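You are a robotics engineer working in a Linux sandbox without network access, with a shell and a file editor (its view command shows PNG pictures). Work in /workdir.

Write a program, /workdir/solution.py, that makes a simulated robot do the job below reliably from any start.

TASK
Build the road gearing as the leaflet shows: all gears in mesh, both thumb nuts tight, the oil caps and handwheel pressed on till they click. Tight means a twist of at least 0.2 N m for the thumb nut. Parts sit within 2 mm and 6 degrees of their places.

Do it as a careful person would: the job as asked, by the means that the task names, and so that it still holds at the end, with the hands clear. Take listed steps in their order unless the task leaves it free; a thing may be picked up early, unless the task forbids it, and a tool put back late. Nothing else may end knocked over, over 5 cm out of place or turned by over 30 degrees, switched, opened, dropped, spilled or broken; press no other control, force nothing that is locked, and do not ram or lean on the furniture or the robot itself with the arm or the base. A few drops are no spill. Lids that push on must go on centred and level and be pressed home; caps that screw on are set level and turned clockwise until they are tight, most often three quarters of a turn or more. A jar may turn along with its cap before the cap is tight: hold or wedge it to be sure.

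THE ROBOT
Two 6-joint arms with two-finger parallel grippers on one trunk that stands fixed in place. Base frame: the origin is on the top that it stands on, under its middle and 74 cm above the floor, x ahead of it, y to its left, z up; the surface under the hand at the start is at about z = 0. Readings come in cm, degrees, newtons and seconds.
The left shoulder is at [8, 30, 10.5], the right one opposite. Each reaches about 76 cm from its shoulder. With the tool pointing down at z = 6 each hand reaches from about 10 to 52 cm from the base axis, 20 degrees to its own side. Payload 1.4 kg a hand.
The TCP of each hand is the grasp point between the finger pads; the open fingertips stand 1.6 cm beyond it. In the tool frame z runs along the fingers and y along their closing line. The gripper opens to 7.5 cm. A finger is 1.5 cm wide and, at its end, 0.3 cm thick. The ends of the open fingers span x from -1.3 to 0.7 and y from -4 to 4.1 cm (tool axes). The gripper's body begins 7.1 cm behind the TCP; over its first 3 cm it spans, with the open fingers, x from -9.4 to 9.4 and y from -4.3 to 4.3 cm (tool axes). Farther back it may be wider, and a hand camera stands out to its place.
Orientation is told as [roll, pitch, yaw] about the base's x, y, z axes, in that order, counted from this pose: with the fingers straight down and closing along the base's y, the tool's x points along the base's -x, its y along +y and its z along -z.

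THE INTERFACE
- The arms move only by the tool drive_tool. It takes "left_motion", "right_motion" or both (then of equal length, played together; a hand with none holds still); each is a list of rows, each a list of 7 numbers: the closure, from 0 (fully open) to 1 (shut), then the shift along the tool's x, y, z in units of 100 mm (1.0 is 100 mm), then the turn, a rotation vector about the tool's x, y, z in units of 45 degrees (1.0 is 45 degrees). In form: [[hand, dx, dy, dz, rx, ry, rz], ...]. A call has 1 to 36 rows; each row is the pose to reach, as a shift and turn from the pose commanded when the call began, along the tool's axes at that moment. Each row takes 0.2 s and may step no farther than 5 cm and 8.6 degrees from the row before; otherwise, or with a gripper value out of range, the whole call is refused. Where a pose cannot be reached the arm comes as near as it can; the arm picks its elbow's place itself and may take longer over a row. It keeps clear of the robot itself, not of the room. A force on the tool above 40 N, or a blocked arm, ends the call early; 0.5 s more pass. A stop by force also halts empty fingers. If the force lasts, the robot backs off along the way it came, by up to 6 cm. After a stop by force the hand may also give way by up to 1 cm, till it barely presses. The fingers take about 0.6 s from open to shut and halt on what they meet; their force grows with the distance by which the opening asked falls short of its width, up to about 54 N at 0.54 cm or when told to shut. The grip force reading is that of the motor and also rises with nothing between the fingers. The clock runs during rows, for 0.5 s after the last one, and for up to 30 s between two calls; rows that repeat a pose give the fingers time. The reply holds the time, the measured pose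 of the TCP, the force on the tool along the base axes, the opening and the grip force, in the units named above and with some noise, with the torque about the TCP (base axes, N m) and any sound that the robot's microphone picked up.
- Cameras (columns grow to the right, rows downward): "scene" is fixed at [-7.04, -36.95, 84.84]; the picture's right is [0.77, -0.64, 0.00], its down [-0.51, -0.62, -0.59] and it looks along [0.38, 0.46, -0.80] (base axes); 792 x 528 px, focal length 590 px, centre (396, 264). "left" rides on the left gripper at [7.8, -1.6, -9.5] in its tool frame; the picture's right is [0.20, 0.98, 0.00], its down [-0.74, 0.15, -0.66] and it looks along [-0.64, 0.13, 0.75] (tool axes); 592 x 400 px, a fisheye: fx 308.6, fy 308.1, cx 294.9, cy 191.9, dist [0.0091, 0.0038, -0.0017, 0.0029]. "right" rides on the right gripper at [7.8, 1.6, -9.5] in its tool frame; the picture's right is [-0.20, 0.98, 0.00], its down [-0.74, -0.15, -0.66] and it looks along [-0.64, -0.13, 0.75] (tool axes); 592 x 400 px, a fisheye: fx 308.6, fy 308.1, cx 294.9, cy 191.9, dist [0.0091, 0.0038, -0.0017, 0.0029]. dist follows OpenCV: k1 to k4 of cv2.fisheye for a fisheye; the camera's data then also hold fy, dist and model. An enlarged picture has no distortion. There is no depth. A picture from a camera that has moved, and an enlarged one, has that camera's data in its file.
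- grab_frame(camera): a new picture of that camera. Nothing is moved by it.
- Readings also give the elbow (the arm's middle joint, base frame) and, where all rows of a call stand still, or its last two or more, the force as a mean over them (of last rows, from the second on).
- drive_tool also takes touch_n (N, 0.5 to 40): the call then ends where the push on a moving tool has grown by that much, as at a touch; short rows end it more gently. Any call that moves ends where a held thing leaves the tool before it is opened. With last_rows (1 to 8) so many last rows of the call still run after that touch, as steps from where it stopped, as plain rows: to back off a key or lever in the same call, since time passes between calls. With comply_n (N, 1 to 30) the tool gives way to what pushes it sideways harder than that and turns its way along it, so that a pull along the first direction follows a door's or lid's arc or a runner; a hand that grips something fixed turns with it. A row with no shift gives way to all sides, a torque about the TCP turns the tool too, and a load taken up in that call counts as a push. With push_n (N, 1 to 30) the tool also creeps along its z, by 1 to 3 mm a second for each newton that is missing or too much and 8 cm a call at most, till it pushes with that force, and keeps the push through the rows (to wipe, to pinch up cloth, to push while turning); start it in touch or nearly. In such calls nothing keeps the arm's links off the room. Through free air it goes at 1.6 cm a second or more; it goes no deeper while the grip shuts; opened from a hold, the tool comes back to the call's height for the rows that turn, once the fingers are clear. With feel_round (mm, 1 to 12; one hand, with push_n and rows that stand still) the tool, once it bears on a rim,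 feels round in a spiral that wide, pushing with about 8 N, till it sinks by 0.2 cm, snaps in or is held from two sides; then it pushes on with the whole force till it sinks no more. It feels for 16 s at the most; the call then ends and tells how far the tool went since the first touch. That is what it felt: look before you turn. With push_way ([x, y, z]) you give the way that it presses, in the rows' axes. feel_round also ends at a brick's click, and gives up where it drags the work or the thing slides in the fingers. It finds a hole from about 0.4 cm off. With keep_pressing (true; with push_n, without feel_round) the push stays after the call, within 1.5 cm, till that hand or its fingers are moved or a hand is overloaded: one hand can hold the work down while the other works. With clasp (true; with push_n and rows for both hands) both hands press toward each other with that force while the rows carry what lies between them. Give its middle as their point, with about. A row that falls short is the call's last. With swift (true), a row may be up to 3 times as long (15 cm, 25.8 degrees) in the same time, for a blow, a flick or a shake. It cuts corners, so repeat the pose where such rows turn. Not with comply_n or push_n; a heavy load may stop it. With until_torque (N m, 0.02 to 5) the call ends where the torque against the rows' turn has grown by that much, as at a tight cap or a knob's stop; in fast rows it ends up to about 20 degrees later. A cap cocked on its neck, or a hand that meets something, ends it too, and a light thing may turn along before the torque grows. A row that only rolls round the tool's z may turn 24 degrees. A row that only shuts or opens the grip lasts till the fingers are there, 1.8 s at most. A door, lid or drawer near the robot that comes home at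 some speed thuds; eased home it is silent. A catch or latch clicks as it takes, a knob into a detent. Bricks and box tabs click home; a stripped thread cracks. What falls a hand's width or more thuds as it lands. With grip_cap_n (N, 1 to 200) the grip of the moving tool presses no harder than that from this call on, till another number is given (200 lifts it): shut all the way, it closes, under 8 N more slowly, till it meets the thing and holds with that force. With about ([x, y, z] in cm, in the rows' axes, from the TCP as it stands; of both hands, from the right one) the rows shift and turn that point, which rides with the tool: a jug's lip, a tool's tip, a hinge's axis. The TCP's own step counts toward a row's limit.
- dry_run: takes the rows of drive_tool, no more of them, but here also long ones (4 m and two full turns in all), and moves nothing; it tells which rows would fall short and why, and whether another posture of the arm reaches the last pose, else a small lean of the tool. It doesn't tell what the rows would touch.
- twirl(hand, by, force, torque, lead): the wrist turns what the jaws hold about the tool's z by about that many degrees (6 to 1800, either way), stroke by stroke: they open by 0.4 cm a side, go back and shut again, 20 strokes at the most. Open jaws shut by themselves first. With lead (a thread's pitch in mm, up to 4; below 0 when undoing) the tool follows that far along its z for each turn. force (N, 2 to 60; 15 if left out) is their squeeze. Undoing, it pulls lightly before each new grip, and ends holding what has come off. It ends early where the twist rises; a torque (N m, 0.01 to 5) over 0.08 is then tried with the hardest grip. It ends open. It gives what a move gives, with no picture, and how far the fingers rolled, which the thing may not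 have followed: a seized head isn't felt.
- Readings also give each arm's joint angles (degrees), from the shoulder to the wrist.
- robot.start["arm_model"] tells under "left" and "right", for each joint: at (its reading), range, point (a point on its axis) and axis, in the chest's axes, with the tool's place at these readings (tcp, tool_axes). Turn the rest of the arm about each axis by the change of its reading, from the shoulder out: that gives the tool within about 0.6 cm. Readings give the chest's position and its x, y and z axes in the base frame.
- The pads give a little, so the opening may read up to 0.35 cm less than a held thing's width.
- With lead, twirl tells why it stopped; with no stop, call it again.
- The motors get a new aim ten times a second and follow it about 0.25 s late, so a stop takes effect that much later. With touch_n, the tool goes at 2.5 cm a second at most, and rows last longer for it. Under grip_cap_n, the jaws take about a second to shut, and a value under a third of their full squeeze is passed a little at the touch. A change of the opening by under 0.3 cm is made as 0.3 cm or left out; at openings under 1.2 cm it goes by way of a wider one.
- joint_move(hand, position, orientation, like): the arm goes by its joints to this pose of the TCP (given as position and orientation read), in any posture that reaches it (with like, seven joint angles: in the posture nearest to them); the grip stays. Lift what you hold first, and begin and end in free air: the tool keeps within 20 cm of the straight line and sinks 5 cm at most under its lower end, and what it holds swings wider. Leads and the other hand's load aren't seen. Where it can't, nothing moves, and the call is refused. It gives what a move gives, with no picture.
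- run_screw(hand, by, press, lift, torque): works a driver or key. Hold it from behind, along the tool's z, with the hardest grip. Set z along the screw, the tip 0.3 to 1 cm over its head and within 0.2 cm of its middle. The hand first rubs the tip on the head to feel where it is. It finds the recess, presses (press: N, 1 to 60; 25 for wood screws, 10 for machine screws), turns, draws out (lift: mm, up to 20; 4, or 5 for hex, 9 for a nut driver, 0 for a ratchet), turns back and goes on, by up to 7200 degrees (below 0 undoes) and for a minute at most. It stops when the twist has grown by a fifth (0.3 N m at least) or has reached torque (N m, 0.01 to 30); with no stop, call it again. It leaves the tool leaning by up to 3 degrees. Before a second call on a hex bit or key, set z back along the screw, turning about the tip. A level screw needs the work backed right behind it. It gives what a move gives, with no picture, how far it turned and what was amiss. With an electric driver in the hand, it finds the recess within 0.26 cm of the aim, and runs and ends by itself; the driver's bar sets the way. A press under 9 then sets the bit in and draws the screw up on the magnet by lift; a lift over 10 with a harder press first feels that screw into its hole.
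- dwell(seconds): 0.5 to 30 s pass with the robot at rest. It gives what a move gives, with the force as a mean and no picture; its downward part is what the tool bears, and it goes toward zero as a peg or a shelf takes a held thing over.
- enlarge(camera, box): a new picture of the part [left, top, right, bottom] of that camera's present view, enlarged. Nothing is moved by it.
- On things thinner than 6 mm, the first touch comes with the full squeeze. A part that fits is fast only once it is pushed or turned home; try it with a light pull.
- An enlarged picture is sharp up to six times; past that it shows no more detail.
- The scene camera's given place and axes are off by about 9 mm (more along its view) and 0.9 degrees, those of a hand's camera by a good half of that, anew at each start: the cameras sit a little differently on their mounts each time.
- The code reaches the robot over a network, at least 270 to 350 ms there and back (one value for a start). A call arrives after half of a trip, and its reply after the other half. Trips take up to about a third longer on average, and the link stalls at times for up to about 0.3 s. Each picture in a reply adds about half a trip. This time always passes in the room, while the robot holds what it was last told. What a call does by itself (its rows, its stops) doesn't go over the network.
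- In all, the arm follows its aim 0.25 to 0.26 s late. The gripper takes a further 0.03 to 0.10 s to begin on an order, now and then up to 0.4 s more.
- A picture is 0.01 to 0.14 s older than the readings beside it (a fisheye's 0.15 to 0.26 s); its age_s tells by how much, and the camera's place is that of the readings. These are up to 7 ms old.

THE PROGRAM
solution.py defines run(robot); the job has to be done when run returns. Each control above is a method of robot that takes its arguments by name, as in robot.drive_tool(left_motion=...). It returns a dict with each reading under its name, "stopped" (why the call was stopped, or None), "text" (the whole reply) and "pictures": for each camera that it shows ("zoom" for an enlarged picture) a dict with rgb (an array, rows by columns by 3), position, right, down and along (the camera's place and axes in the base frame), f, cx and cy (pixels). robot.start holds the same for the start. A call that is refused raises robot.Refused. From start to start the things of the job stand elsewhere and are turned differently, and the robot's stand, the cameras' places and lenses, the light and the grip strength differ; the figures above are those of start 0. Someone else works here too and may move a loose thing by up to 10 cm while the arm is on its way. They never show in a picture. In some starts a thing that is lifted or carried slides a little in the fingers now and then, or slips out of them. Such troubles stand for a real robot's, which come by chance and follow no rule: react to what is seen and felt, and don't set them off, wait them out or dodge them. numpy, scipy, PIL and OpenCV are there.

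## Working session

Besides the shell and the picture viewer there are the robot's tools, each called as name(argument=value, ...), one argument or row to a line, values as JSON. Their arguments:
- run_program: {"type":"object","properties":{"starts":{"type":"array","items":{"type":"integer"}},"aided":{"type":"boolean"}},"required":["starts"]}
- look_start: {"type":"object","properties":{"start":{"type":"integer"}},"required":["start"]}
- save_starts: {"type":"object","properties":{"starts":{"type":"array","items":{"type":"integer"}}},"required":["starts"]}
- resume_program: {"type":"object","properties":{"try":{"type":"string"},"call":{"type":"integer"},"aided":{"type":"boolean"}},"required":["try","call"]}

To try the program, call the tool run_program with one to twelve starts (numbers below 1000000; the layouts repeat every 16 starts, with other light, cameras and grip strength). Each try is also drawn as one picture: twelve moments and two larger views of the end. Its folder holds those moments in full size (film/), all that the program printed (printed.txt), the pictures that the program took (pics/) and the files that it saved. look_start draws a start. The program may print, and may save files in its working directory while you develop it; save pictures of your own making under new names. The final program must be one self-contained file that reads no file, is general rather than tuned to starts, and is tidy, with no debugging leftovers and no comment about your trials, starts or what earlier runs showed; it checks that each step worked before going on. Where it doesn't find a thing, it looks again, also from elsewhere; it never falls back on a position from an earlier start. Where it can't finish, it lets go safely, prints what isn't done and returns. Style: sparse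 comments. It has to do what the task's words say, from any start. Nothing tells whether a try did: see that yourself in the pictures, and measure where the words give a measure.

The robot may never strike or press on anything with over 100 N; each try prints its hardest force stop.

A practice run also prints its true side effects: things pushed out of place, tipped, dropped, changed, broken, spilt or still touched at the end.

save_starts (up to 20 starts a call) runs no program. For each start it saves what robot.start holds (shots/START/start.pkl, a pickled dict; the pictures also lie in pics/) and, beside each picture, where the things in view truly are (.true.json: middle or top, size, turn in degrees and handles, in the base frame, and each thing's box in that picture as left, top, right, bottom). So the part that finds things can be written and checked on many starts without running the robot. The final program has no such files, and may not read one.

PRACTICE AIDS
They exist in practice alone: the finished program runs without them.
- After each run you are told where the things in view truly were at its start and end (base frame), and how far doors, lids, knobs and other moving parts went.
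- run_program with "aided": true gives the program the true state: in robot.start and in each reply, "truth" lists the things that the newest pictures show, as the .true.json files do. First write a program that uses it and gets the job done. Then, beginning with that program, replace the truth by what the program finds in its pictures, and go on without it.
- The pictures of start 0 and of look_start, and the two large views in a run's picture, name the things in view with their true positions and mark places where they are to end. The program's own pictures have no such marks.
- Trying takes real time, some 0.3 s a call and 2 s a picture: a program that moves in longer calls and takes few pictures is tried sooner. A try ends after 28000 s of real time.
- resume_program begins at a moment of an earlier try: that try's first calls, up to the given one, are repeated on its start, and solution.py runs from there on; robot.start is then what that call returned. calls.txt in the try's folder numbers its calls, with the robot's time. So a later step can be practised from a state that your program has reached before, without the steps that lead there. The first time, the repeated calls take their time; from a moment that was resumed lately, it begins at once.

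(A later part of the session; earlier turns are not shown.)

```bash
cd /workdir && cat src/40_bed.py src/45_parts.py
```

```text
# ---------------------------------------------------------------- the bed

PLATE = np.array([4.585, 14.95, 2.6])
BUSH_Y = 0.495 + 5.1 * np.array([1.5, 0.5, -0.5, -1.5])
BUSH_TOP = PLATE[2] + 0.99
STUD_Y, STUD_TOP = (12.46, -12.66), 9.54
BOLTS = grid([-3.587, 3.587], [-13.95, 13.95], [PLATE[2] + 0.39])


def redness(c):
    return (c[..., 0] - c[..., 1]) / (c.sum(-1) + 30)


def bed_contour(view, fine=True):
    def contour(T):
        X, N = [], []
        for normal, n in ((EX, 70), (-EX, 70), (EY, 26), (-EY, 26)):
            along = np.abs(normal[[1, 0, 2]])
            X.append((normal + EZ + np.linspace(-0.96, 0.96, n)[:, None] * along) * PLATE)
            N.append(np.tile(normal, (n, 1)))
        rim = sum(map(len, X))
        if fine:
            for centres, r, n in ((grid([0], BUSH_Y, [BUSH_TOP]), 1.185, 28), (BOLTS, 0.528, 18)):
                X += [c + r * ring(around(n)) for c in centres]
                N += [ring(around(n))] * len(centres)
        X, N = np.concatenate(X), np.concatenate(N)
        c = Contour(X, np.cross(EZ, N))
        M = inv(view.T) @ T
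        uv, n = image_normals(view, M, c)
        side = ((view.pixels(apply(M, X - 0.45 * EZ)) - uv) * n).sum(1)
        plate = np.arange(len(X)) < rim
        mix = np.where(plate[:, None], np.where((side[:, None] > 0) & fine, EX, EX - 1.3 * EY), EY)
        keep = ~plate | (side < 0.2) | (side > 1.5) | (not fine)
        plate = plate[keep]

        def check(v, found, normal, seen):
            inner, outer = v.sample(found - 2.5 * normal), v.sample(found + 2.5 * normal)
            return np.where(plate[seen], (redness(inner) > 0.15) & (redness(v.sample(found - 6 * normal)) > 0.15)
                            & (outer[:, 0] > 1.05 * outer[:, 2]), redness(outer) > 0.1)
        return Contour(X[keep], c.D[keep], mix[keep], check)
    return contour


def sight_bed(view, cov, reaches):
    """Corrects view.T by the bed plate; cov is of a twist in the camera's frame."""
    start, T = view.T, np.eye(4)
    coarse = [r for r in reaches if r > 8]
    if coarse:
        T = refine(view, T, start, cov, bed_contour(view, False), coarse).T
    fit = refine(view, T, start, cov, bed_contour(view), reaches[len(coarse):], prior=np.eye(4), noise=0.7)
    fit.T = inv(fit.T) @ start
    return fit


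# ---------------------------------------------------------------- shapes of the parts

MODULE = 0.25
TOOTH = np.array([[-0.31, 0.215], [0.0, 0.185], [0.13, 0.14], [0.25, 0.075]])


def turned_edges(outline, eye, step, plain=()):
    """Creases and outlines, as seen from eye, of a section (radius, height) turned about z."""
    a, b = outline, np.roll(outline, -1, 0)
    normal = unit((b - a)[:, ::-1] * [1, -1])
    far, side, X, D = max(norm(eye[:2]), 1e-6), heading(eye), [np.zeros((0, 3))], [np.zeros((0, 3))]
    for k, (r, z) in enumerate(outline):
        if r > 0 and r not in plain:
            t = around(int(np.clip(2 * np.pi * r / step, 10, 44)))
            both = normal[[k - 1, k]]
            facing = both[:, :1] * (far * np.cos(t - side) - r) + both[:, 1:] * (eye[2] - z) > 0
            sharp, convex = both[0] @ both[1] < 0.8, both[0, 0] * both[1, 1] > both[0, 1] * both[1, 0]
            t = t[facing.all(0) & sharp | (facing[0] != facing[1]) & convex]
            X.append(r * ring(t) + z * EZ)
            D.append(ring(t + np.pi / 2))
        length = norm(b[k] - a[k])
        if normal[k, 0] > 0.2 and length > 0.2 and r not in plain:
            c = (r - normal[k, 1] / normal[k, 0] * (eye[2] - z)) / far
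            n = int(length / step) + 1
            along = a[k] + (np.arange(n)[:, None] + 0.5) / n * (b[k] - a[k])
            for t in side + np.arccos(c) * np.array([-1, 1]) if abs(c) < 1 else ():
                X.append(along[:, :1] * ring(t) + along[:, 1:] * EZ)
                D.append(np.tile(unit((b[k, 0] - r) * ring(t) + (b[k, 1] - z) * EZ), (n, 1)))
    return np.concatenate(X), np.concatenate(D)


def tooth_edges(teeth, z):
    pitch, rise = teeth * MODULE / 2, np.array([-0.14, 0.02, 0.16])
    width = [np.interp(rise + d, *TOOTH.T) for d in (0, 0.01)]
    flank = np.stack([pitch + rise, width[0], z + 0 * rise], 1)
    along = unit(np.stack([0.01 + 0 * rise, width[1] - width[0], 0 * rise], 1))
    X = np.concatenate([flank, flank * [1, -1, 1], [[pitch + MODULE, 0, z]]])
    D = np.concatenate([along, along * [1, -1, 1], [EY]])
    turns = pose(spin(EZ, around(teeth)))
    return apply(turns, X).reshape(-1, 3), apply(turns, D).reshape(-1, 3)


def circle_edges(centre, r, n):
    return centre + r * ring(around(n)), ring(around(n) + np.pi / 2)


class Turned:
    """A part that is round about its z axis, with its foot at z = 0. Wheels are (teeth, low, high)."""

    def __init__(self, name, outline, grips, wheels=(), two_ended=False):
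        self.name, self.outline, self.grips = name, np.array(outline, float), grips
        self.wheels, self.two_ended = wheels, two_ended
        self.height = self.outline[:, 1].max()
        self.middle = self.height / 2 * EZ
        drums = [(max(a[0], b[0]), a[1], b[1]) for a, b in zip(outline, outline[1:]) if b[1] > a[1] + 0.2]
        drums += [((n + 2) * MODULE / 2, low, high) for n, low, high in wheels]
        self.drums = [(r, low if low > 0.2 else 0, high if high < self.height - 0.2 else self.height) for r, low, high in drums]
        self.solid = Solid(drum(*d) for d in self.drums)
        self.radius = max(d[0] for d in self.drums)
        self.extent = np.hypot(self.radius, self.height / 2)
        self.skin = np.concatenate([r * ring(around(int(8 + 4 * r))) + z * EZ for r, low, high in self.drums
                                    for z in np.linspace(low, high, int((high - low) / 1.2) + 2)])
        section = np.zeros((450, 220), np.uint8)
        whole = self.outline * 50 + [10, 10]
        cv2.fillPoly(section, [np.where(whole[:, :1] > 10, whole, whole * [0, 1]).round().astype(np.int32)], 1)
        self.section = cv2.erode(section, np.ones((5, 5), np.uint8)) > 0

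    def width(self, z):
        return 2 * max(r for r, low, high in self.drums if low <= z <= high)

    def contains(self, X):
        r, z = norm(X[..., :2]), X[..., 2]
        inside = self.section[np.clip(z * 50 + 10.5, 0, 449).astype(int), np.clip(r * 50 + 10.5, 0, 219).astype(int)]
        for k, (n, low, high) in enumerate(self.wheels):
            rise = r - n * MODULE / 2
            half = np.interp(rise, *TOOTH.T, right=0) - 0.03 if k == 0 else 9.0 * (rise < MODULE)
            inside |= (z > low + 0.03) & (z < high - 0.03) & (rise > -0.4) & (r * np.abs(wrap(heading(X), 2 * np.pi / n)) < half)
        return inside

    def edges(self, eye, step):
        parts = [turned_edges(self.outline, eye, step, [round(n * MODULE / 2 - 0.3, 2) for n, _, _ in self.wheels])]
        for n, low, high in self.wheels[:1]:
            near, back = (high - 0.03, low + 0.06) if eye[2] > low else (low + 0.03, high - 0.06)
            X, D = tooth_edges(n, back)
            parts += [tooth_edges(n, near), (X[::2], D[::2])]
        return map(np.concatenate, zip(*parts))


class Bridge:
    """The bearing bridge, with the world's x and y as it is mounted."""
    name, height, wheels, two_ended, extent, radius = 'bearing bridge', 1.48, (), False, 14.0, 1.2
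    middle, half = np.array([0, -0.115, 0.4]), np.array([1.2, 13.815, 0.4])
    boss = np.array([[1.2, 0.8], [1.05, 0.8], [1.05, 1.48], [0.7, 1.48], [0.62, 1.4], [0.62, 0.8]])
    holes = [(STUD_Y[0], 0.44), (BUSH_Y[0], 0.62), (STUD_Y[1], 0.44)]
    solid = Solid([slab(middle, half, 0.8)] + [drum(1.05, 0.8, 1.48, 0, y) for y in BUSH_Y[1:]])
    skin = np.concatenate([grid([-1.2, 1.2], np.linspace(-13.8, 13.6, 24), [0, 0.8]), grid([-0.8, 0.8], BUSH_Y[1:], [1.48])])

    def contains(self, X):
        off = np.hypot(X[..., 0], np.abs(X[..., 1:2] - BUSH_Y).min(-1))
        return (self.solid.distance(X, 0.1) < -0.04) & (off > 0.66)

    def edges(self, eye, step):
        t, y = around(24) + np.pi / 24, np.linspace(-12.9, 12.7, int(np.clip(12 / step, 24, 70)))
        rim = np.concatenate([np.sign(ring(t)) * (self.half - 0.8) + 0.8 * ring(t) + self.middle[1] * EY, grid([-1.2, 1.2], y, [0])])
        along = np.concatenate([ring(t + np.pi / 2), np.tile(EY, (2 * len(y), 1))])
        parts = [(rim + z * EZ, along) for z in (0, 0.8)]
        parts += [circle_edges([0, y, 0.8 * (eye[2] > 0.4)], r, 16) for y, r in self.holes]
        for y in BUSH_Y[1:]:
            X, D = turned_edges(self.boss, eye - y * EY, step, [1.2])
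            parts.append((X + y * EY, D))
        return map(np.concatenate, zip(*parts))


def bored(outside, bore):
    top = outside[-1][1]
    return [(bore + 0.08, 0), *outside, (bore + 0.08, top), (bore, top - 0.08), (bore, 0.08)]


def tube(radius, height, bore):
    return bored([(radius - 0.05, 0), (radius, 0.05), (radius, height - 0.05), (radius - 0.05, height)], bore)


AXLE = Turned('stub axle', [(0, 0), (0.44, 0), (0.6, 0.16), (0.6, 6.34), (0.44, 6.5), (0, 6.5)], [5.2, 4.2, 3.25], two_ended=True)
PINION = Turned('pinion shaft', [(0, 0), (0.44, 0), (0.6, 0.16), (0.6, 1.55), (1.2, 1.55), (1.2, 2.45), (0.9, 2.45), (0.9, 5.5),
                                 (0.6, 5.5), (0.6, 7.98), (0.43, 8.15), (0, 8.15)], [6.7, 4.4], [(12, 1.55, 2.45)])
SHORT = Turned('short spacer', tube(1, 1, 0.62), [0.85], two_ended=True)
TALL = Turned('tall spacer', tube(1, 2, 0.62), [1.2], two_ended=True)
DOUBLE = Turned('double gear', bored([(3.2, 0), (3.2, 0.9), (1.2, 0.9), (1.2, 2), (1, 2), (1, 3.1), (0.95, 3.15)], 0.62), [2.88],
                [(28, 0, 0.9), (12, 0.9, 2)])
FINAL = Turned('final drive gear', bored([(3.2, 0), (3.2, 0.9), (1.1, 0.9), (1.1, 2.1), (1.05, 2.15)], 0.62), [1.8], [(28, 0, 0.9)])
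PILLAR = Turned('pillar', tube(0.8, 5.2, 0.44), [4.0, 2.6], two_ended=True)
NUT = Turned('thumb nut', bored([(0.72, 0), (0.72, 0.55), (1.36, 0.55), (1.36, 1.44)], 0.44), [1.2])
CAP = Turned('oil cap', [(0, 0), (0.48, 0), (0.6, 0.12), (0.6, 0.6), (0.77, 0.6), (0.85, 0.68), (0.85, 1.72), (0.76, 1.8),
                         (0.55, 2.02), (0.25, 2.14), (0, 2.17)], [1.25])
WHEEL = Turned('handwheel', [(0.62, 0), (1, 0), (1, 1), (2.4, 1), (2.4, 1.77), (2.33, 1.84), (1.96, 1.84), (1.89, 1.63),
                             (1, 1.63), (0.9, 1.84), (0, 1.84), (0, 1.5), (0.62, 1.5)], [1.5])
BRIDGE = Bridge()


# ---------------------------------------------------------------- finding a part's pose

RAY_STEPS = np.concatenate([[0.06, 0.12], np.arange(0.2, 3, 0.14), np.arange(3, 11, 0.3)])


def outline_of(kind, view, blocked=None):
    """The function that gives a part's visible contour at a pose; blocked tells which world points hide it."""
    def contour(T):
        eye = apply(inv(T), view.T[:3, 3])
        X, D = kind.edges(eye, 9 / np.clip(view.scale(apply(T, kind.middle)), 30, 70))
        keep = view.inside(view.project(apply(T, X)), -0.25 * view.h) & (np.abs((unit(eye - X) * D).sum(1)) < 0.97)
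        X, D = X[keep], D[keep]
        rays = X[:, None] + RAY_STEPS[:, None] * unit(eye - X)[:, None]
        keep = ~kind.contains(rays[:, :34]).any(1)
        if blocked and keep.any():
            keep[keep] = ~blocked(apply(T, rays[keep])).any(1)
        return Contour(X[keep], D[keep])
    return contour


def agreement(view, T, c):
    return float(edge_scores(view, T[None], c, 1.3)[0]) if len(c.X) > 5 else 0.0


def tooth_phase(view, T, kind, wheel, blocked):
    """The turn about the part's axis at which a tooth of that wheel points along its x, and how plainly it shows."""
    n, _, high = wheel
    eye, turns = apply(inv(T), view.T[:3, 3]), np.linspace(-1, 1, 25)[:-1] * np.pi / n
    X, D = tooth_edges(n, high if eye[2] > high else wheel[1])
    rays = X[:, None] + RAY_STEPS[:, None] * unit(eye - X)[:, None]
    keep = ~kind.contains(rays[:, 2:34]).any(1) & ~blocked(apply(T, rays)).any(1)
    if keep.sum() < 10:
        return 0.0, 0.0
    sigma = 0.04 * view.scale(T[:3, 3])
    scores = edge_scores(view, T @ pose(spin(EZ, turns)), Contour(X[keep], D[keep]), sigma)
    return turns[scores.argmax()], scores.max() - np.median(scores)


def locate(view, kind, T, span, doubt, blocked, axes=np.eye(3), effort=700):
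    """Fits a part near pose T. Span is how far to search and doubt the prior's spread, as twists about its middle."""
    frame, cov = pose(axes, apply(T, kind.middle)), np.diag(np.square(doubt))
    size, contour = view.scale(frame[:3, 3]), outline_of(kind, view, blocked)
    c = contour(T)
    if len(c.X) < 8:
        return Fit(T, cov, 0.0, 0)
    some = np.argsort(scatter(len(c.X))[:, 0])[:130]
    roll = np.pi / kind.wheels[0][0] if kind.wheels else 0.0
    found = search(view, T, frame, Contour(c.X[some], c.D[some]), span, effort * (3 if roll else 1), roll)
    if roll:
        T = pose(aligning(found[:3, 2], T[:3, 2]) @ found[:3, :3], T[:3, 3])
        cov = cov + np.pad(np.outer(axes.T @ T[:3, 2], axes.T @ T[:3, 2]), (3, 0))
    fit = refine(view, found, frame, cov, contour, np.maximum(np.array([0.11, 0.07, 0.04]) * size, [3, 2, 1.5]), T)
    fit.score = agreement(view, fit.T, contour(fit.T))
    return fit
```

```bash
cd /workdir && cat src/50_arm.py src/55_plan.py
```

```text
# ---------------------------------------------------------------- an arm

ERROR_SPREAD = np.array([0.01, 0.012, 0.025, 0.045, 0.045, 0.045] + [0.55] * 3 + [0.007] * 3 + [1.0] * 3)
MODEL_NOISE = np.diag([0.1] * 3 + [0.25 * DEG] * 3) ** 2
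LAG = 0.2 * DEG


class Arm:
    """One arm. Its poses are true ones in the world; error holds the joints' offsets, the camera's and the stand's."""

    def __init__(self, robot, name):
        self.robot, self.name, self.reply = robot, name, robot.start
        model = robot.start['arm_model'][name]
        self.root = pose(p=np.add([*model['point'][0][:2], model['point'][1][2]], [0, 0, robot.start['chest position'][2]]))
        span = np.array(model['range'], float)[[0, 1, 3, 4, 5, 6]] - np.array([0, 0, 0, 0, 90, 0])[:, None]
        span *= np.sign([model['axis'][0][2], 1, 1, 1, 1, 1])[:, None]
        self.low, self.high = span.min(1) * DEG, span.max(1) * DEG
        self.first = View(robot.start['pictures'][name])
        self.lens = inv(self.reading()) @ self.first.read
        self.station = np.eye(4)
        self.error, self.spread = np.zeros(15), np.diag(ERROR_SPREAD ** 2)
        self.sightings, self.mount_seen = [], None
        self.fix = np.eye(4)
        self.command = self.reading()
        self.opening, self.squeeze = FULL_GAP, None
        self.load = self.hold = None

    def get(self, key):
        return np.array(self.reply[f'{self.name}_{key}'], float)

    def reading(self):
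        roll, pitch, yaw = self.get('orientation') * DEG
        return pose(spin(EZ, yaw) @ spin(EY, pitch) @ spin(EX, roll) @ DOWN, self.get('position'))

    def read_joints(self, T):
        return pose_to_joints(inv(self.root) @ T)

    @property
    def q(self):
        return self.read_joints(self.reading())

    @property
    def gap(self):
        return float(self.get('finger_gap'))

    def base(self, error=None):
        return self.station @ self.root @ pose(p=(self.error if error is None else error)[12:])

    def mount(self, error=None):
        return twist((self.error if error is None else error)[6:12]) @ self.lens

    def forward(self, q, error=None):
        return self.base(error) @ joints_to_pose(q + (self.error if error is None else error)[:6])

    def inverse(self, T):
        return pose_to_joints(inv(self.base()) @ T) - self.error[:6]

    def slack(self, q):
        return np.nan_to_num(np.minimum(q - self.low, self.high - q).min(-1), nan=-1.0)

    @property
    def T(self):
        return self.forward(self.q) @ self.fix

    def camera_misfit(self, error, q, T):
        return untwist(inv(T) @ self.forward(q, error) @ self.mount(error))

    def calibrate(self):
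        q, T, root = (np.array(a) for a in zip(*self.sightings))

        def residuals(e):
            r = (root @ self.camera_misfit(e, q, T)[..., None])[..., 0]
            r = r / np.maximum(1, norm(r) / 4)[:, None] ** 0.5
            seen = [] if self.mount_seen is None else self.mount_seen[1] @ (e[6:12] - self.mount_seen[0])
            return np.concatenate([r.ravel(), e / ERROR_SPREAD, seen])
        for _ in range(3):
            r = residuals(self.error)
            J = np.stack([(residuals(self.error + 1e-5 * d) - r) / 1e-5 for d in np.eye(15)], 1)
            self.spread = np.linalg.inv(J.T @ J)
            self.error = self.error - self.spread @ J.T @ r

    def sight_fingers(self, views):
        """Learns the camera's place from the open fingers, which stand still while the ground changes."""
        view = copy.copy(views[0])
        view.img, view.T = np.mean([v.img for v in views], 0), self.lens
        view.hidden, view.tensors = np.zeros_like(view.hidden), {}
        z = np.concatenate([np.linspace(1.35, -1.0, 16), np.linspace(-1.35, -3.5, 20)])
        edge = [np.stack([0.6 + 0 * z, FULL_GAP / 2 + finger_thickness(z + dz), z + dz], 1) for dz in (0, 0.01)]
        X = np.concatenate([edge[0], grid([0.55], FULL_GAP / 2 + np.array([0.02, 0.08, 0.14]), [TIP])])
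        D = np.concatenate([unit(edge[1] - edge[0]), np.tile(-EY, (3, 1))])
        c = Contour(np.concatenate([X, X * [1, -1, 1]]), np.concatenate([D, D * [-1, 1, -1]]))
        T = search(view, np.eye(4), np.eye(4), c, [1.6, 1.6, 1.6, 0, 0, 0], 4000)
        fit = refine(view, T, np.eye(4), np.diag(2 * ERROR_SPREAD[6:12]) ** 2, lambda _: c, [3, 2, 1.5], np.eye(4), 0.5)
        if fit.support > 0.7:
            self.mount_seen = untwist(inv(fit.T)), np.linalg.cholesky(np.linalg.inv(fit.cov)).T
        return fit

    def camera_doubt(self, q):
        T = self.forward(q) @ self.mount()
        J = np.stack([self.camera_misfit(self.error + 1e-5 * d, q, T) / 1e-5 for d in np.eye(15)], 1)
        return J @ self.spread @ J.T + MODEL_NOISE

    def picture(self, box=None):
        if box is None:
            view = View(self.robot.grab_frame(camera=self.name)['pictures'][self.name])
        else:
            view = View(self.robot.enlarge(camera=self.name, box=[int(round(b)) for b in box])['pictures']['zoom'])
        view.q = self.read_joints(view.read @ inv(self.lens))
        view.T = self.forward(view.q) @ self.fix @ self.mount()
        return view

    def zoom(self, centre, radius):
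        """An enlarged picture of a ball in the world, or None where it is out of view."""
        view = self.first
        view.T = self.T @ self.mount()
        size = np.array([view.w, view.h])
        uv, half = view.project(centre), np.clip(radius * view.scale(centre), 40, view.h / 2 - 1)
        if not view.inside(uv, 3):
            return None
        uv = np.clip(uv, half, size - half)
        return self.picture([*(uv - half), *(uv + half)])

    def localise(self, view, learn=True):
        """Corrects the view and the arm's pose by the bed plate, if enough of it shows."""
        doubt = self.camera_doubt(view.q)
        vague = np.sqrt(np.trace(doubt[3:, 3:])) > 1.5 * DEG
        view.T = self.forward(view.q) @ self.mount()
        fit = sight_bed(view, 2 * doubt, [40, 25, 14, 7, 4, 2.5, 2] if vague else [12, 6, 3.5, 2.5, 2])
        if fit.count < (200 if vague else 50) or fit.support < (0.7 if vague else 0.35):
            view.T = self.forward(view.q) @ self.fix @ self.mount()
            return False
        if learn and fit.count > 140 and all(np.abs(view.q - s[0]).max() > 6 * DEG for s in self.sightings):
            self.sightings.append((view.q, fit.T, np.linalg.cholesky(np.linalg.inv(MODEL_NOISE + 4 * fit.cov)).T))
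            self.calibrate()
        view.T = fit.T
        self.fix = inv(self.forward(view.q)) @ fit.T @ inv(self.mount())
        return True

    def rows(self, poses):
        steps = untwist(inv(self.command) @ np.array(poses))
        wide = np.flatnonzero(norm(steps[:, 3:]) > 165 * DEG)
        return [[float(x) for x in (1 - self.opening / FULL_GAP, *(s[:3] / 10), *(s[3:] / (45 * DEG)))]
                for s in (steps[:wide[0]] if len(wide) else steps)]

    def drive(self, poses, **options):
        """Plays poses (as the robot reads them), one a row. Returns why it stopped, or None."""
        poses = list(poses)
        if self.squeeze is not None:
            options['grip_cap_n'] = self.squeeze
        while poses:
            rows = self.rows(poses[:36])
            self.reply = self.robot.drive_tool(**{f'{self.name}_motion': rows}, **options)
            self.command, poses = poses[len(rows) - 1], poses[len(rows):]
            stopped = self.reply['stopped'] or ('out of reach' if 'out of reach' in self.reply['text'] else None)
            if stopped:
                self.command = self.reading()
                return stopped
        return None

    def accepts(self, path):
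        """Whether the robot itself would follow a path of joint readings."""
        poses = self.root @ joints_to_pose(path[np.linspace(0, len(path) - 1, 24).astype(int)])
        try:
            return 'fall short' not in self.robot.dry_run(**{f'{self.name}_motion': self.rows(poses)})['text']
        except self.robot.Refused:
            return False

    def play(self, path, pace=3.5, rest=1, **options):
        """Follows a dense path of joint readings, easing in and out; pace is in cm a row."""
        poses = self.root @ joints_to_pose(path)
        hops = untwist(inv(poses[:-1]) @ poses[1:])
        effort = np.maximum(norm(hops[:, :3]) / pace, norm(hops[:, 3:]) / min(7.5 * DEG, pace * 4 * DEG))
        length = np.concatenate([[0], np.cumsum(effort + 1e-9)])
        n = int(np.ceil(length[-1])) + (2 if length[-1] > 1.5 else 0)
        speed = np.minimum(np.minimum(np.arange(1, n + 1), np.arange(n, 0, -1)) / 2, 1)
        marks = np.cumsum(speed) / speed.sum() * length[-1]
        q = np.stack([np.interp(marks, length, path[:, j]) for j in range(6)], 1)
        poses = list(self.root @ joints_to_pose(q))
        return self.drive(poses + poses[-1:] * rest, **options)

    def follow(self, path, pace, free=True, **options):
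        """Plays a path a little ahead of the joints' friction, and learns from where a free move comes to rest."""
        lead = LAG * np.clip(np.diff(path, axis=0) / np.abs(np.diff(path, axis=0)).max(1, initial=1e-9)[:, None] * 12, -1, 1)
        stopped = self.play(np.vstack([self.read_joints(self.command), path[1:] + lead]), pace, **options)
        if free and not stopped:
            felt = self.root @ joints_to_pose(self.q + lead[-1])
            self.command = self.command @ twist(0.45 * untwist(inv(self.command) @ felt))
        return stopped

    def travel(self, stops, pace=3.5):
        """Goes by joints through the given joint readings."""
        self.fix = np.eye(4)
        stopped = self.follow(joint_path([self.q, *stops]), pace)
        if stopped:
            raise Trouble(f'the {self.name} arm was stopped: {stopped}')

    def trace(self, poses, pace=1.5, **options):
        """Goes through true poses that lie close together."""
        path = self.inverse(np.array(poses) @ inv(self.fix))
        if self.slack(path).min() < 0:
            raise Trouble(f'the {self.name} arm is at its limit')
        return self.follow(path, pace, **options)

    def move(self, *stops, pace=1.5, **options):
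        """Goes in straight lines through true poses."""
        return self.trace(line([self.T, *stops]), pace, **options)

    def settle(self, T, point, within=0.05, tries=3):
        """Brings a point (in the tool frame) to where it is with the tool at T."""
        for _ in range(tries):
            stopped = self.move(T)
            if stopped:
                raise Trouble(f'the {self.name} arm was stopped: {stopped}')
            if norm((apply(self.T, point) - apply(T, point)) * [1, 1, 0.4]) < within:
                break

    def grip(self, opening, squeeze=None):
        self.opening, self.squeeze = float(np.clip(opening, 0, FULL_GAP)), squeeze or self.squeeze
        return self.drive([self.command] * 2)


def joint_path(stops, step=1.5 * DEG):
    path = [np.array(stops[:1])]
    for a, b in zip(stops, stops[1:]):
        path.append(np.linspace(a, b, int(np.abs(b - a).max() / step) + 2)[1:])
    return np.concatenate(path)


def line(stops, step=0.4):
    poses = [stops[0]]
    for a, b in zip(stops, stops[1:]):
        d = untwist(inv(a) @ b)
        poses += list(a @ twist(np.linspace(0, d, int(max(norm(d[:3]), 12 * norm(d[3:])) / step) + 2)[1:]))
    return np.array(poses)


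# ---------------------------------------------------------------- planning

PAD = np.array([0.02, 0.0, 1.0])
SPINS = pose(spin(EZ, around(24)))


@dataclass(eq=False)
class Part:
    kind: object
    T: np.ndarray
    seat: object = None

    @property
    def centre(self):
        return apply(self.T, self.kind.middle)


@dataclass(eq=False)
class Seat:
    """A part's place: its foot begins to engage at the height entry and is home at z."""
    kind: object
    y: float
    z: float
    entry: float
    part: Part = None

    @property
    def T(self):
        return pose(p=[0, self.y, self.z])


@dataclass
class Grasps:
    """Tool poses in a part's frame, with the width held and a cost for each."""
    G: np.ndarray
    width: np.ndarray
    cost: np.ndarray


@functools.cache
def grasps_of(kind):
    rows = []
    if kind is BRIDGE:
        for y, yaw, pitch, back in itertools.product((0.5, 3.0, -2.0), (90, -90), range(-40, 41, 5), (0.35, 0.55)):
            R = tool_pose([0, 0, 0], yaw * DEG, pitch * DEG)[:3, :3]
            rows.append((pose(R, [0, y, 0.45] - R @ (PAD + back * EZ)), 2.4, (pitch / 25) ** 2 + abs(y - 0.5) / 2 + back))
    else:
        for (k, z), pitch, back in itertools.product(enumerate(kind.grips), np.arange(-90, 91, 6), (0, 0.22, 0.42)):
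            R = tool_pose([0, 0, 0], 0, pitch * DEG)[:3, :3]
            rows.append((pose(R, z * EZ - R @ (PAD + back * EZ)), kind.width(z), min((pitch / 25) ** 2, 3) + 0.7 * k + 2 * back))
    fits = [(kind.solid.distance(apply(G, balls(w + 0.7)[:, :3])) - balls(w + 0.7)[:, 3]).min() > 0.12 for G, w, _ in rows]
    return Grasps(*(np.array(column) for column in zip(*itertools.compress(rows, fits))))


@functools.cache
def sized_balls(gap):
    return hand_balls(gap)


def balls(gap):
    return sized_balls(round(float(gap), 1))


def to_segment(P, a, b):
    a, b = np.asarray(a, float)[..., None, :], np.asarray(b, float)[..., None, :]
    t = np.clip(((P - a) * (b - a)).sum(-1) / ((b - a) ** 2).sum(-1), 0, 1)
    return norm(P - a - t[..., None] * (b - a))


def self_room(arm, q):
    """How far the joint readings q keep the hand beyond the robot's own margin to its body."""
    limbs, hand = limb_points(q), balls(5.0)[::3]
    hand = np.concatenate([hand, balls(5.0)[-8:]])
    P = np.concatenate([apply(joints_to_pose(q), hand[:, :3]), limbs[:, -2:]], 1)
    r, mast = np.append(hand[:, 3], [3, 3]), [0.9, 0] - arm.root[:2, 3]
    return np.min([(to_segment(P, -10 * EZ, 0 * EZ) - r).min(1) - 7.0,
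                   (to_segment(P, SHOULDER * ring(q[:, 0]), limbs[:, 2]) - r).min(1) - 6.0,
                   (norm(P[..., :2] - mast) - r).min(1) - 2.5, norm(limbs[..., :2] - mast).min(1) - 5.0], 0)


def room(arm, q, solid, gap, skin=None):
    """Spare room of the arm (and of points in the tool frame) at joint readings q; more is asked far from the pads."""
    hand = balls(gap) if skin is None else np.concatenate([balls(gap), np.pad(skin, ((0, 0), (0, 1)))])
    need = hand[:, 3] + 0.08 + 0.07 * norm(hand[:, :3] - PAD) * (hand[:, 3] > 0)
    spare = (solid.distance(apply(arm.forward(q), hand[:, :3]), 8.5) - need).min(1)
    limbs = apply(arm.base(), limb_points(q + arm.error[:6]))
    return np.minimum(spare, solid.distance(limbs, 9.0).min(1) - 5.5)


def arm_solid(arm):
    T = arm.T
    limbs = apply(arm.base(), limb_points(arm.q + arm.error[:6]))
    return (Solid(drum(4.5, p[2] - 4.5, p[2] + 4.5, *p[:2]) for p in limbs)
            + Solid([slab([-4.2, 0, -8.5], [5.6, 5.5, 10.2]), slab([6, 0, -10.5], [4.5, 3.3, 2.5])]).at(T))


def reach_costs(arm, poses, solid, gaps, lifts):
    """For each tool pose, a cost (inf if it can't be) of standing there and at the given lifts above it."""
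    cost = np.zeros(len(poses))
    for level, lift in enumerate(lifts):
        alive = np.flatnonzero(cost < np.inf)
        q = arm.inverse(pose(p=np.multiply.outer(np.broadcast_to(lift, len(poses))[alive], EZ)) @ poses[alive])
        slack = arm.slack(q)
        cost[alive] += np.where(slack > 3.5 * DEG, np.clip(1 - slack / (14 * DEG), 0, 1) * 0.8, np.inf)
        alive, q = alive[slack > 3.5 * DEG], q[slack > 3.5 * DEG]
        for gap in np.unique(gaps[alive]):
            pick = gaps[alive] == gap
            own, spare = self_room(arm, q[pick]), room(arm, q[pick], solid, gap)
            cost[alive[pick]] += np.where((own > 0) & (spare > 0), np.clip(1 - own / 4, 0, 1) * 1.5
                                          + np.clip(1 - spare / (0.8 if level else 0.4), 0, 1), np.inf)
    return cost


def find_route(arm, goal, solid, margin=1.3):
    """Joint readings to pass on a clear way to goal, or None."""
    start, gap = arm.q, max(arm.gap, arm.opening)
    skin = None if arm.load is None else apply(arm.hold, arm.load.kind.skin)
    ends = np.array([start, goal])
    at_ends, own_at_ends = room(arm, ends, solid, gap, skin), self_room(arm, ends)

    def clear(stops):
        path = joint_path([start, *stops, goal], 2 * DEG)
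        P = apply(arm.forward(path), [[0, 0, 1.6], [8, 0, -10], [-9, 0, -8]])
        away = np.stack([norm(P - P[k]).max(1) for k in (0, -1)], 1)
        need = np.minimum((at_ends - 0.15 + 0.2 * away).min(1), margin)
        own = np.minimum((own_at_ends - 0.3 + 0.15 * away).min(1), 3.0)
        return (arm.slack(path[1:]).min() > 0 and (self_room(arm, path) > own).all()
                and (room(arm, path[::3], solid, gap, skin) > need[::3]).all() and (room(arm, path, solid, gap, skin) > need).all())

    def raised(q):
        options = [[]] + [[q - angle * DEG * np.eye(6)[1]] for angle in (10, 22, 36)]
        for lift in (3, 7):
            up = arm.inverse(shifted(arm.forward(q), lift * EZ))
            options += [[up], [up, up - 16 * DEG * np.eye(6)[1]]] if arm.slack(up) > DEG else []
        return options

    def length(stops):
        return np.abs(np.diff([start, *stops, goal], axis=0) * [1.5, 2, 1.5, 1, 1, 1]).max(1).sum() + 0.1 * len(stops)

    plain = sorted((a + b[::-1] for a in raised(start) for b in raised(goal)), key=length)
    rng = np.random.default_rng(0)
    roundabout = []
    for _ in range(250):
        via = start + rng.uniform(0.1, 0.9, 6) * (goal - start) + rng.normal([0, -18, -8, 0, 0, 0], [14, 14, 14, 25, 22, 25]) * DEG
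        stops = plain[rng.integers(len(plain))]
        roundabout.append([s for s in stops if norm(s - start) < norm(s - goal)] + [via]
                          + [s for s in stops if norm(s - start) >= norm(s - goal)])
    return next((stops + [goal] for stops in plain + sorted(roundabout, key=length) if clear(stops)), None)
```

```bash
cd /workdir && cat src/60_hands.py exp/devlib.py exp/m1.py
```

```text
# ---------------------------------------------------------------- handling

BED = Solid([slab([0, 0, 1.3], [5.4, 15.7, 1.3])] + [drum(1.19, 2.6, 3.6, 0, y) for y in BUSH_Y]
            + [drum(0.4, 2.6, STUD_TOP, 0, y) for y in STUD_Y] + [drum(0.6, 2.6, 3.0, x, y) for x, y, _ in BOLTS])
TABLE = Solid([slab([0, 0, -10], [200, 200, 10])])


@dataclass
class Plan:
    arm: Arm
    part: Part
    G: np.ndarray
    width: float
    pick: np.ndarray
    place: np.ndarray
    cost: float
    seat: Seat = None


def top_of(kind, T):
    return apply(T, kind.skin)[:, 2].max()


def hover_lift(kind, T, poses, least):
    return np.maximum(top_of(kind, T) + 1.4 - apply(poses, TIP * EZ)[..., 2], least)


def canonical(kind, T):
    """The same pose with the upper end on top and, for a round part, its x in the plumb plane through its axis."""
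    if kind is BRIDGE:
        return T
    if kind.two_ended and T[2, 2] < 0:
        T = T @ pose(spin(EX, np.pi), kind.height * EZ)
    if abs(T[2, 2]) > 0.99:
        return T
    y = unit(np.cross(EZ, T[:3, 2]))
    return pose(np.stack([np.cross(y, T[:3, 2]), y, T[:3, 2]], 1), T[:3, 3])


class Hands:
    """The two arms, what they know of the bench, and how they take, carry and put down its parts."""

    def __init__(self, robot):
        self.robot, self.arms = robot, [Arm(robot, 'left'), Arm(robot, 'right')]
        self.parts, self.fixtures = [], TABLE

    def other(self, arm):
        return self.arms[arm is self.arms[0]]

    def solid(self, *without):
        carried = [a.load for a in self.arms]
        return sum((p.kind.solid.at(p.T) for p in self.parts if p not in without and p not in carried), self.fixtures)

    def blocker(self, arm, view, *without):
        solid, tool = self.solid(*without), arm.mount() @ inv(view.T)
        if arm.load and arm.load not in without:
            solid = solid + arm.load.kind.solid.at(inv(tool) @ arm.hold)
        return lambda X: (solid.distance(X, 0.05) < -0.05) | in_fingers(apply(tool, X), arm.gap, 0.05)

    def home(self, arm):
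        return np.array([np.sign(arm.root[1, 3]) * 22, -12, 78, 62, 0, 0]) * DEG

    def park(self, arm):
        if np.abs(arm.q - self.home(arm)).max() > 3 * DEG:
            self.go(arm, self.home(arm), False)

    def go(self, arm, q, make_way=True):
        other = self.other(arm)
        if make_way:
            self.park(other)
        stops = find_route(arm, q, self.solid() + arm_solid(other))
        if stops is None:
            raise Trouble(f'no clear way for the {arm.name} arm')
        arm.travel(stops, 3.0 if arm.load else 4.0)

    def choices(self, arm, kind, T, solid, least_lift, spare, wanted=None):
        """For each grasp of a part at T: the lowest cost, and the tool pose that has it."""
        grasps = grasps_of(kind)
        poses = T @ (np.eye(4)[None] if kind is BRIDGE else SPINS)[None] @ grasps.G[:, None]
        usable = (np.abs(poses[..., 2, 1]) < (0.5 if kind is BRIDGE else 0.16)) & (poses[..., 2, 2] < 0.1)
        if wanted is not None:
            usable &= wanted[:, None]
        lift = hover_lift(kind, T, poses[usable], least_lift)
        costs = np.full(usable.shape, np.inf)
        gaps = np.broadcast_to(np.minimum(grasps.width[:, None] + spare, FULL_GAP), usable.shape)[usable]
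        costs[usable] = reach_costs(arm, poses[usable], solid, gaps, (0.0, lift, lift / 2)) + 4 * np.abs(poses[usable][:, 2, 1])
        return costs.min(1), poses[np.arange(len(poses)), costs.argmin(1)]

    def plan(self, part, T, lift, seat=None, arms=None):
        """The best way to take the part and put it at T with one grasp, or None."""
        best, grasps, solid = None, grasps_of(part.kind), self.solid(part)
        for arm in arms or self.arms:
            taking, picks = self.choices(arm, part.kind, canonical(part.kind, part.T), solid, 3.0, 1.1)
            putting, places = self.choices(arm, part.kind, T, solid, lift, 0.8, taking < np.inf)
            cost = taking + putting + grasps.cost
            k = cost.argmin()
            if cost[k] < (best.cost if best else np.inf):
                best = Plan(arm, part, grasps.G[k], grasps.width[k], picks[k], places[k], cost[k], seat)
        return best

    def look_at(self, arm, part, span, doubt, radius=None):
        kind = part.kind
        view = arm.zoom(part.centre, radius or kind.extent + span[0] + 1.5) if kind is not BRIDGE else arm.picture()
        if view is None:
            return None
        fit = locate(view, kind, part.T, span, doubt, self.blocker(arm, view, part))
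        note('look', arm, view, kind, fit)
        return fit

    def fetch(self, plan):
        arm, part, kind = plan.arm, plan.part, plan.part.kind
        lift = hover_lift(kind, part.T, plan.pick, 3.0) * EZ
        arm.opening = min(plan.width + 1.5, FULL_GAP)
        self.go(arm, arm.inverse(shifted(plan.pick, lift)))
        before = part.T
        turns = kind is BRIDGE or abs(part.T[2, 2]) < 0.99
        fit = self.look_at(arm, part, [1, 1, 0.2, 0, 0, 0.1 * turns], [1, 1, 0.12, 0.01, 0.01, 0.2 if turns else 0.001])
        if kind is CAP:
            part.T = turned(part.T, part.centre, EZ, np.pi)
            flip = self.look_at(arm, part, [1, 1, 0.2, 0, 0, 0.1 * turns], [1, 1, 0.12, 0.01, 0.01, 0.2 if turns else 0.001])
            part.T = flip.T if flip.score > fit.score else fit.T
            if flip.score > fit.score:
                raise Trouble('other way round')
        if fit is None or fit.score < 0.33:
            raise Trouble(f'the {kind.name} is not where it was')
        part.T = fit.T
        pick = fit.T @ inv(before) @ plan.pick if kind is BRIDGE else self.carried_over(kind, before, fit.T, plan.pick)
        arm.settle(shifted(pick, lift * 0.8), PAD, 0.15, 2)
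        stopped = arm.move(pick, touch_n=7)
        log('  descent', stopped, 'miss', arm.T[:3, 3] - pick[:3, 3], 'F', arm.get('contact_force'))
        if stopped:
            raise Trouble('met something')
        arm.grip(0, 30)
        log('  gap', arm.gap, 'of', plan.width, 'force', arm.get('finger_force'), arm.get('contact_force'))
        if abs(arm.gap - plan.width + 0.1) > 0.35:
            raise Trouble('missed')
        arm.load, arm.hold = part, inv(arm.T) @ part.T
        arm.hold[1, 3] -= apply(arm.hold, apply(plan.G, PAD) * [0, 1, 1])[1]
        stopped = arm.move(shifted(arm.T, lift + 0.5 * EZ), free=False)
        log('  lift', stopped, arm.gap, arm.get('contact_force'))

    def carried_over(self, kind, before, after, T):
        a, b = apply(before, kind.middle), apply(after, kind.middle)
        return pose(p=b) @ pose(aligning(before[:3, 2], after[:3, 2])) @ pose(p=-a) @ T

    def study_hold(self, arm, slack=1.0):
        kind, part = arm.load.kind, arm.load
        view = arm.zoom(apply(arm.T @ arm.hold, kind.middle), kind.extent + 1.0) if kind is not BRIDGE else arm.picture()
        tool = view.T @ inv(arm.mount())
        fit = locate(view, kind, tool @ arm.hold, slack * np.array([0.4, 0.1, 0.4, 0.02, 0.08, 0.02]),
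                     slack * np.array([0.15, 0.06, 0.12, 0.012, 0.05, 0.012]), self.blocker(arm, view, part), tool[:3, :3])
        note('hold', arm, view, kind, fit)
        hold = inv(tool) @ fit.T
        log('  hold change', apply(hold, kind.middle) - apply(arm.hold, kind.middle), 'foot', hold[:3, 3] - arm.hold[:3, 3],
            'tilt', rotvec(aligning(arm.hold[:3, 2], hold[:3, 2])) / DEG, 'score', fit.score)
        if fit.score > 0.25:
            arm.hold = hold
        return fit.score

    def sight(self, arm):
        view = arm.picture()
        ok = arm.localise(view)
        log('  sight', ok, arm.fix[:3, 3], rotvec(arm.fix[:3, :3]) / DEG)
        note('sight', arm, view)
        return view

    def aimed(self, arm, T, like, mate=None):
        """The tool pose near like that holds the load at T, turned about its axis as it comes."""
        kind, held = arm.load.kind, like @ arm.hold
        if kind is BRIDGE:
            return T @ inv(arm.hold)
        R = aligning(held[:3, 2], T[:3, 2]) @ held[:3, :3]
        if mate is not None:
            n = kind.wheels[0][0]
            R = spin(EZ, wrap(mate - heading(R[:, 0]), 2 * np.pi / n)) @ R
        return pose(R, T[:3, 3]) @ inv(arm.hold)


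import pickle, time, os, traceback, signal, threading
BORN, LAST, LIMIT = time.time(), [time.time()], [1500]
class Overdue(BaseException): pass
def watchdog(*a):
    if time.time() - LAST[0] > 240 or time.time() - BORN > LIMIT[0]:
        log('WATCHDOG', ''.join(traceback.format_stack(a[1])[-8:])); save(); os._exit(3)
def guard():
    try: signal.signal(signal.SIGALRM, watchdog); signal.setitimer(signal.ITIMER_REAL, 10, 10)
    except ValueError:
        import sys; me = threading.get_ident()
        def loop():
            while True: time.sleep(10); watchdog(0, sys._current_frames()[me])
        threading.Thread(target=loop, daemon=True).start()
LOG = []
NOW = [None]
def log(*a):
    with open('log.txt', 'a') as f: print(*[np.round(x, 2).tolist() if isinstance(x, (np.ndarray, float, np.floating)) else x for x in a], file=f)
def keep(tag, arm, v, **k):
    LOG.append(dict(tag=tag, h=arm.name, rgb=cv2.imencode('.jpg', v.img.astype(np.uint8), [1, 97, cv2.IMWRITE_JPEG_SAMPLING_FACTOR, cv2.IMWRITE_JPEG_SAMPLING_FACTOR_444])[1], f=v.f, c=v.c, k=v.k, T=v.T, read=v.read, q=getattr(v, 'q', None), gap=arm.gap, tool=arm.T, mount=arm.mount(), lens=arm.lens, hold=arm.hold, load=arm.load and arm.load.kind.name, **k))
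def note(tag, arm, v, kind=None, fit=None):
    keep(tag, arm, v, kind=kind and kind.name, fit=fit and fit.T, score=fit and fit.score)
    log('   #%d' % (len(LOG) - 1), tag, kind.name if kind else '', fit.score if fit else '')
def save():
    pickle.dump(LOG, open('log.pkl', 'wb'))
class Counted:
    def __init__(self, robot, n=0): guard(); self.r, self.n, self.start, self.Refused, self.t, self.last = robot, n, robot.start, robot.Refused, 0, None
    def __getattr__(self, name):
        f = getattr(self.r, name)
        def call(**k):
            self.n += 1; LAST[0] = time.time(); out = f(**k); LAST[0] = time.time(); self.t = out.get('t', self.t); self.last = out
            if 'sound' in out.get('text', '') or 'click' in out.get('text', ''): log('   TEXT', [l for l in out['text'].split('\n') if 'sound' in l or 'click' in l])
            return out
        return call
KINDS_BY_NAME = {k.name: k for k in (AXLE, PINION, SHORT, TALL, DOUBLE, FINAL, PILLAR, NUT, CAP, WHEEL, BRIDGE)}
class Pk(pickle.Pickler):
    def persistent_id(self, o):
        if isinstance(o, Counted): return 'robot'
        if isinstance(o, (Turned, Bridge)): return 'kind:' + o.name
        if isinstance(o, type) and globals().get(o.__name__) is o: return 'cls:' + o.__name__
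def checkpoint(job, name):
    for a in job.arms: a.reply = {k: v for k, v in a.reply.items() if k != 'pictures'}
    Pk(open(f'state_{name}.pkl', 'wb')).dump(job); log('CHECKPOINT', name, 'call', job.robot.n, 't', job.robot.t)
def restore(robot, path):
    class Up(pickle.Unpickler):
        def persistent_load(self, p): return robot if p == 'robot' else KINDS_BY_NAME[p[5:]] if p[:5] == 'kind:' else globals()[p[4:]]
    return Up(open(path, 'rb')).load()
def setup(robot):
    job = Hands(robot); L, R = job.arms
    y0 = max(t['centre'][1] for t in robot.start['truth'] if t['name'] == 'pillar') + 21.95
    for A in (L, R):
        A.station = pose(p=[-25.5, -y0, 0])
    leaf = Solid([slab([0, 0, 0], [1, 21, 16])]).at(pose(spin(EY, 35 * DEG), [24.5, 0.6, 0]) @ pose(p=[0.8, 0, 15]))
    job.fixtures = TABLE + BED + leaf + Solid([slab([10, -25.4, 1], [12, 6.6, 1]), slab([11, 0, 0.6], [0.8, 11, 0.6]), slab([11, 10.3, 0.6], [1.7, 0.7, 0.6]), slab([11, -10.3, 0.6], [1.7, 0.7, 0.6]),
        drum(5.8, 0, 9, -25.5, -y0), slab([10, 75 - y0, 7], [40, 20, 7]), slab([10, -75 - y0, 7], [40, 20, 7])] + [drum(4.5, 0, 12, -19.5, s * 30 - y0) for s in (1, -1)])
    for A in (L, R):
        A.travel([A.inverse(tool_pose([6.5, (30 if A is L else -30) - y0, 14], 0, -5 * DEG)), job.home(A)])
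    r = robot.grab_frame(camera='scene'); seen = []
    for t in robot.start['truth'] + r['truth']:
        k = KINDS_BY_NAME[t['name']]; c = np.add(t['centre'], [-25.5, -y0, 0])
        if any(n == k.name and norm(c - d) < 0.7 for n, d in seen): continue
        seen.append((k.name, c))
        if k is BRIDGE: T = pose(spin(EZ, (t['yaw'] + 90) * DEG), [c[0], c[1], t['foot_top_z'][0]])
        elif t['tilt'] > 20: T = pose(spin(EZ, t['yaw'] * DEG) @ spin(EY, t['tilt'] * DEG), c) @ pose(p=-k.middle)
        else: T = pose(p=[c[0], c[1], t['foot_top_z'][0]])
        job.parts.append(Part(k, T))
    log([(p.kind.name, p.centre.round(1).tolist()) for p in job.parts])
    rng = np.random.default_rng(2)
    for A in (L, R):
        views = []; solid = job.solid()
        for _ in range(3000):
            if len(views) == 7: break
            T = tool_pose([rng.uniform(-13, 8), rng.uniform(-22, 22), rng.uniform(13.5, 20)], rng.uniform(-np.pi, np.pi), rng.uniform(-35, 35) * DEG)
            q = A.inverse(T)
            if A.slack(q) < 3 * DEG or room(A, q[None], solid, 7.5)[0] < 2.5 or self_room(A, q[None])[0] < 4: continue
            v = A.first; v.T = T @ A.mount()
            uv = v.project(grid([-4, 4], [-14, 0, 14], [2.3]))
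            if not (v.inside(uv, 15) & (uv[:, 1] < 230)).sum() >= 5: continue
            job.park(job.other(A))
            stops = find_route(A, q, solid + arm_solid(job.other(A)), 3.0)
            if stops is None: continue
            A.travel(stops); views.append(job.sight(A))
        assert len(views) == 7; log('fingers', A.sight_fingers(views).support); A.calibrate()
    job.seats = [Seat(PINION, BUSH_Y[0], 2.05, 3.6)] + [Seat(AXLE, y, 2.0, 3.6) for y in BUSH_Y[1:]]
    job.seats += [Seat(SHORT, BUSH_Y[2], 3.6, 8.5), Seat(TALL, BUSH_Y[3], 3.6, 8.5), Seat(DOUBLE, BUSH_Y[1], 3.6, 8.5), Seat(DOUBLE, BUSH_Y[2], 4.6, 8.5), Seat(FINAL, BUSH_Y[3], 5.6, 8.5)]
    job.seats += [Seat(PILLAR, y, 2.6, STUD_TOP) for y in STUD_Y] + [Seat(BRIDGE, 0, 7.8, 10.15)]
    job.phase = 0
    return job

def spots(job, part):
    P = grid(np.arange(-20, 22, 3.), np.arange(-24, 25, 3.), [1.0]); s = Solid(job.solid(part).slabs[1:])
    free = s.distance(P, 9) - part.kind.radius
    P = P[free > 3]; return P[np.argsort(norm(P[:, :2] - [0, 0]) - free[free > 3].clip(0, 5))] * [1, 1, 0]

def mount(job, seat):
    for attempt in range(3):
        loose = [p for p in job.parts if p.kind is seat.kind and p.seat is None]
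        t0 = time.time()
        plans = [p for p in (job.plan(p, seat.T, seat.entry - seat.z + 1.5, seat) for p in loose) if p]
        if not plans:
            part = loose[0]
            for c in spots(job, part)[:25]:
                first = job.plan(part, pose(p=c), 3.0)
                if first:
                    job.parts.remove(part); second = job.plan(Part(part.kind, pose(p=c)), seat.T, seat.entry - seat.z + 1.5); job.parts.append(part)
                    if second: break
            else: raise Trouble('no plan')
            log('RELAY', part.kind.name, first.arm.name, c, round(time.time() - t0, 1))
            job.fetch(first); arm = first.arm
            job.go(arm, arm.inverse(shifted(first.place, 3 * EZ))); job.sight(arm); job.study_hold(arm)
            T = job.aimed(arm, pose(p=c), first.place); arm.settle(shifted(T, EZ), PAD, 0.2)
            log('  down', arm.move(shifted(T, -0.1 * EZ), pace=0.4, touch_n=5, free=False)); part.T = arm.T @ arm.hold
            arm.grip(first.width + 1); arm.load = None; arm.move(shifted(arm.T, hover_lift(part.kind, part.T, arm.T, 3) * EZ)); part.T = pose(p=[*part.T[:2, 3], 0])
            continue
        plan = min(plans, key=lambda p: p.cost); arm, part, kind = plan.arm, plan.part, seat.kind
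        log('MOUNT', kind.name, seat.y, arm.name, 'cost', plan.cost, 'G', plan.G[:3, 3], 'pitch', np.arctan2(-plan.G[0, 2], -plan.G[2, 2]) / DEG, 'plan s', round(time.time() - t0, 1), 't', job.robot.t)
        job.fetch(plan)
        up = seat.entry - seat.z
        job.go(arm, arm.inverse(shifted(plan.place, (up + 1.5) * EZ)))
        mate = None
        if kind.wheels and kind is not PINION: mate = (12 * (-np.pi / 2 - job.phase) - np.pi) / 28 + np.pi / 2
        offsets = [(0, 0), (0, 0), (.15, 0), (-.15, 0), (0, .15), (0, -.15)]
        for k, off in enumerate(offsets):
            job.sight(arm); job.study_hold(arm)
            T = shifted(job.aimed(arm, seat.T, plan.place, mate), [*off, 0])
            arm.settle(shifted(T, (up + 0.5) * EZ), arm.hold[:3, 3])
            log('  at', (arm.T @ arm.hold)[:3, 3] - seat.T[:3, 3])
            stopped = arm.move(shifted(T, (up - 0.5) * EZ), shifted(T, -0.25 * EZ), pace=0.5, touch_n=7, free=False, rest=2)
            foot = (arm.T @ arm.hold)[:3, 3] - seat.T[:3, 3]
            log('  insert', stopped, 'foot', foot, 'up', up, 'F', arm.get('contact_force'), 'M', arm.get('moment'), 'gap', arm.gap)
            if foot[2] < 0.45: break
            v = job.sight(arm); z = arm.zoom((arm.T @ arm.hold)[:3, 3], kind.radius + 2.5)
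            if z: note('stuck', arm, z)
            arm.move(shifted(T, (up + 0.8) * EZ), free=False)
        else: raise Trouble('does not go in')
        arm.grip(plan.width + 0.9); arm.load = None; part.T = pose((arm.T @ arm.hold)[:3, :3], seat.T[:3, 3]); part.T[:3, :3] = aligning(part.T[:3, 2], EZ) @ part.T[:3, :3]; part.seat = seat; seat.part = part
        arm.move(shifted(arm.T, hover_lift(kind, seat.T, arm.T, up + 1.5) * EZ), free=False)
        arm.grip(FULL_GAP); job.sight(arm)
        fit = job.look_at(arm, part, [0.2, 0.2, 0.6, 0, 0, 0], [0.05, 0.05, 0.5, 0.02, 0.02, 0.001])
        log('  placed', fit.T[:3, 3] - seat.T[:3, 3], 'axis', fit.T[:3, 2] / DEG, fit.score)
        if kind is PINION: job.phase = heading(fit.T[:3, 0])
        if kind is DOUBLE:
            v = arm.zoom(part.centre, 4); ph, sc = tooth_phase(v, fit.T, kind, kind.wheels[1], job.blocker(arm, v, part)); job.phase = heading(fit.T[:3, 0]) + ph; log('  phase', ph / DEG, sc)
        return

def run(robot):
    robot = Counted(robot)
    try:
        job = setup(robot); checkpoint(job, 'setup')
        for k, seat in enumerate(job.seats):
            mount(job, seat); checkpoint(job, k)
        job.park(job.arms[0]); job.park(job.arms[1])
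    except Exception: log(traceback.format_exc())
    save()
```

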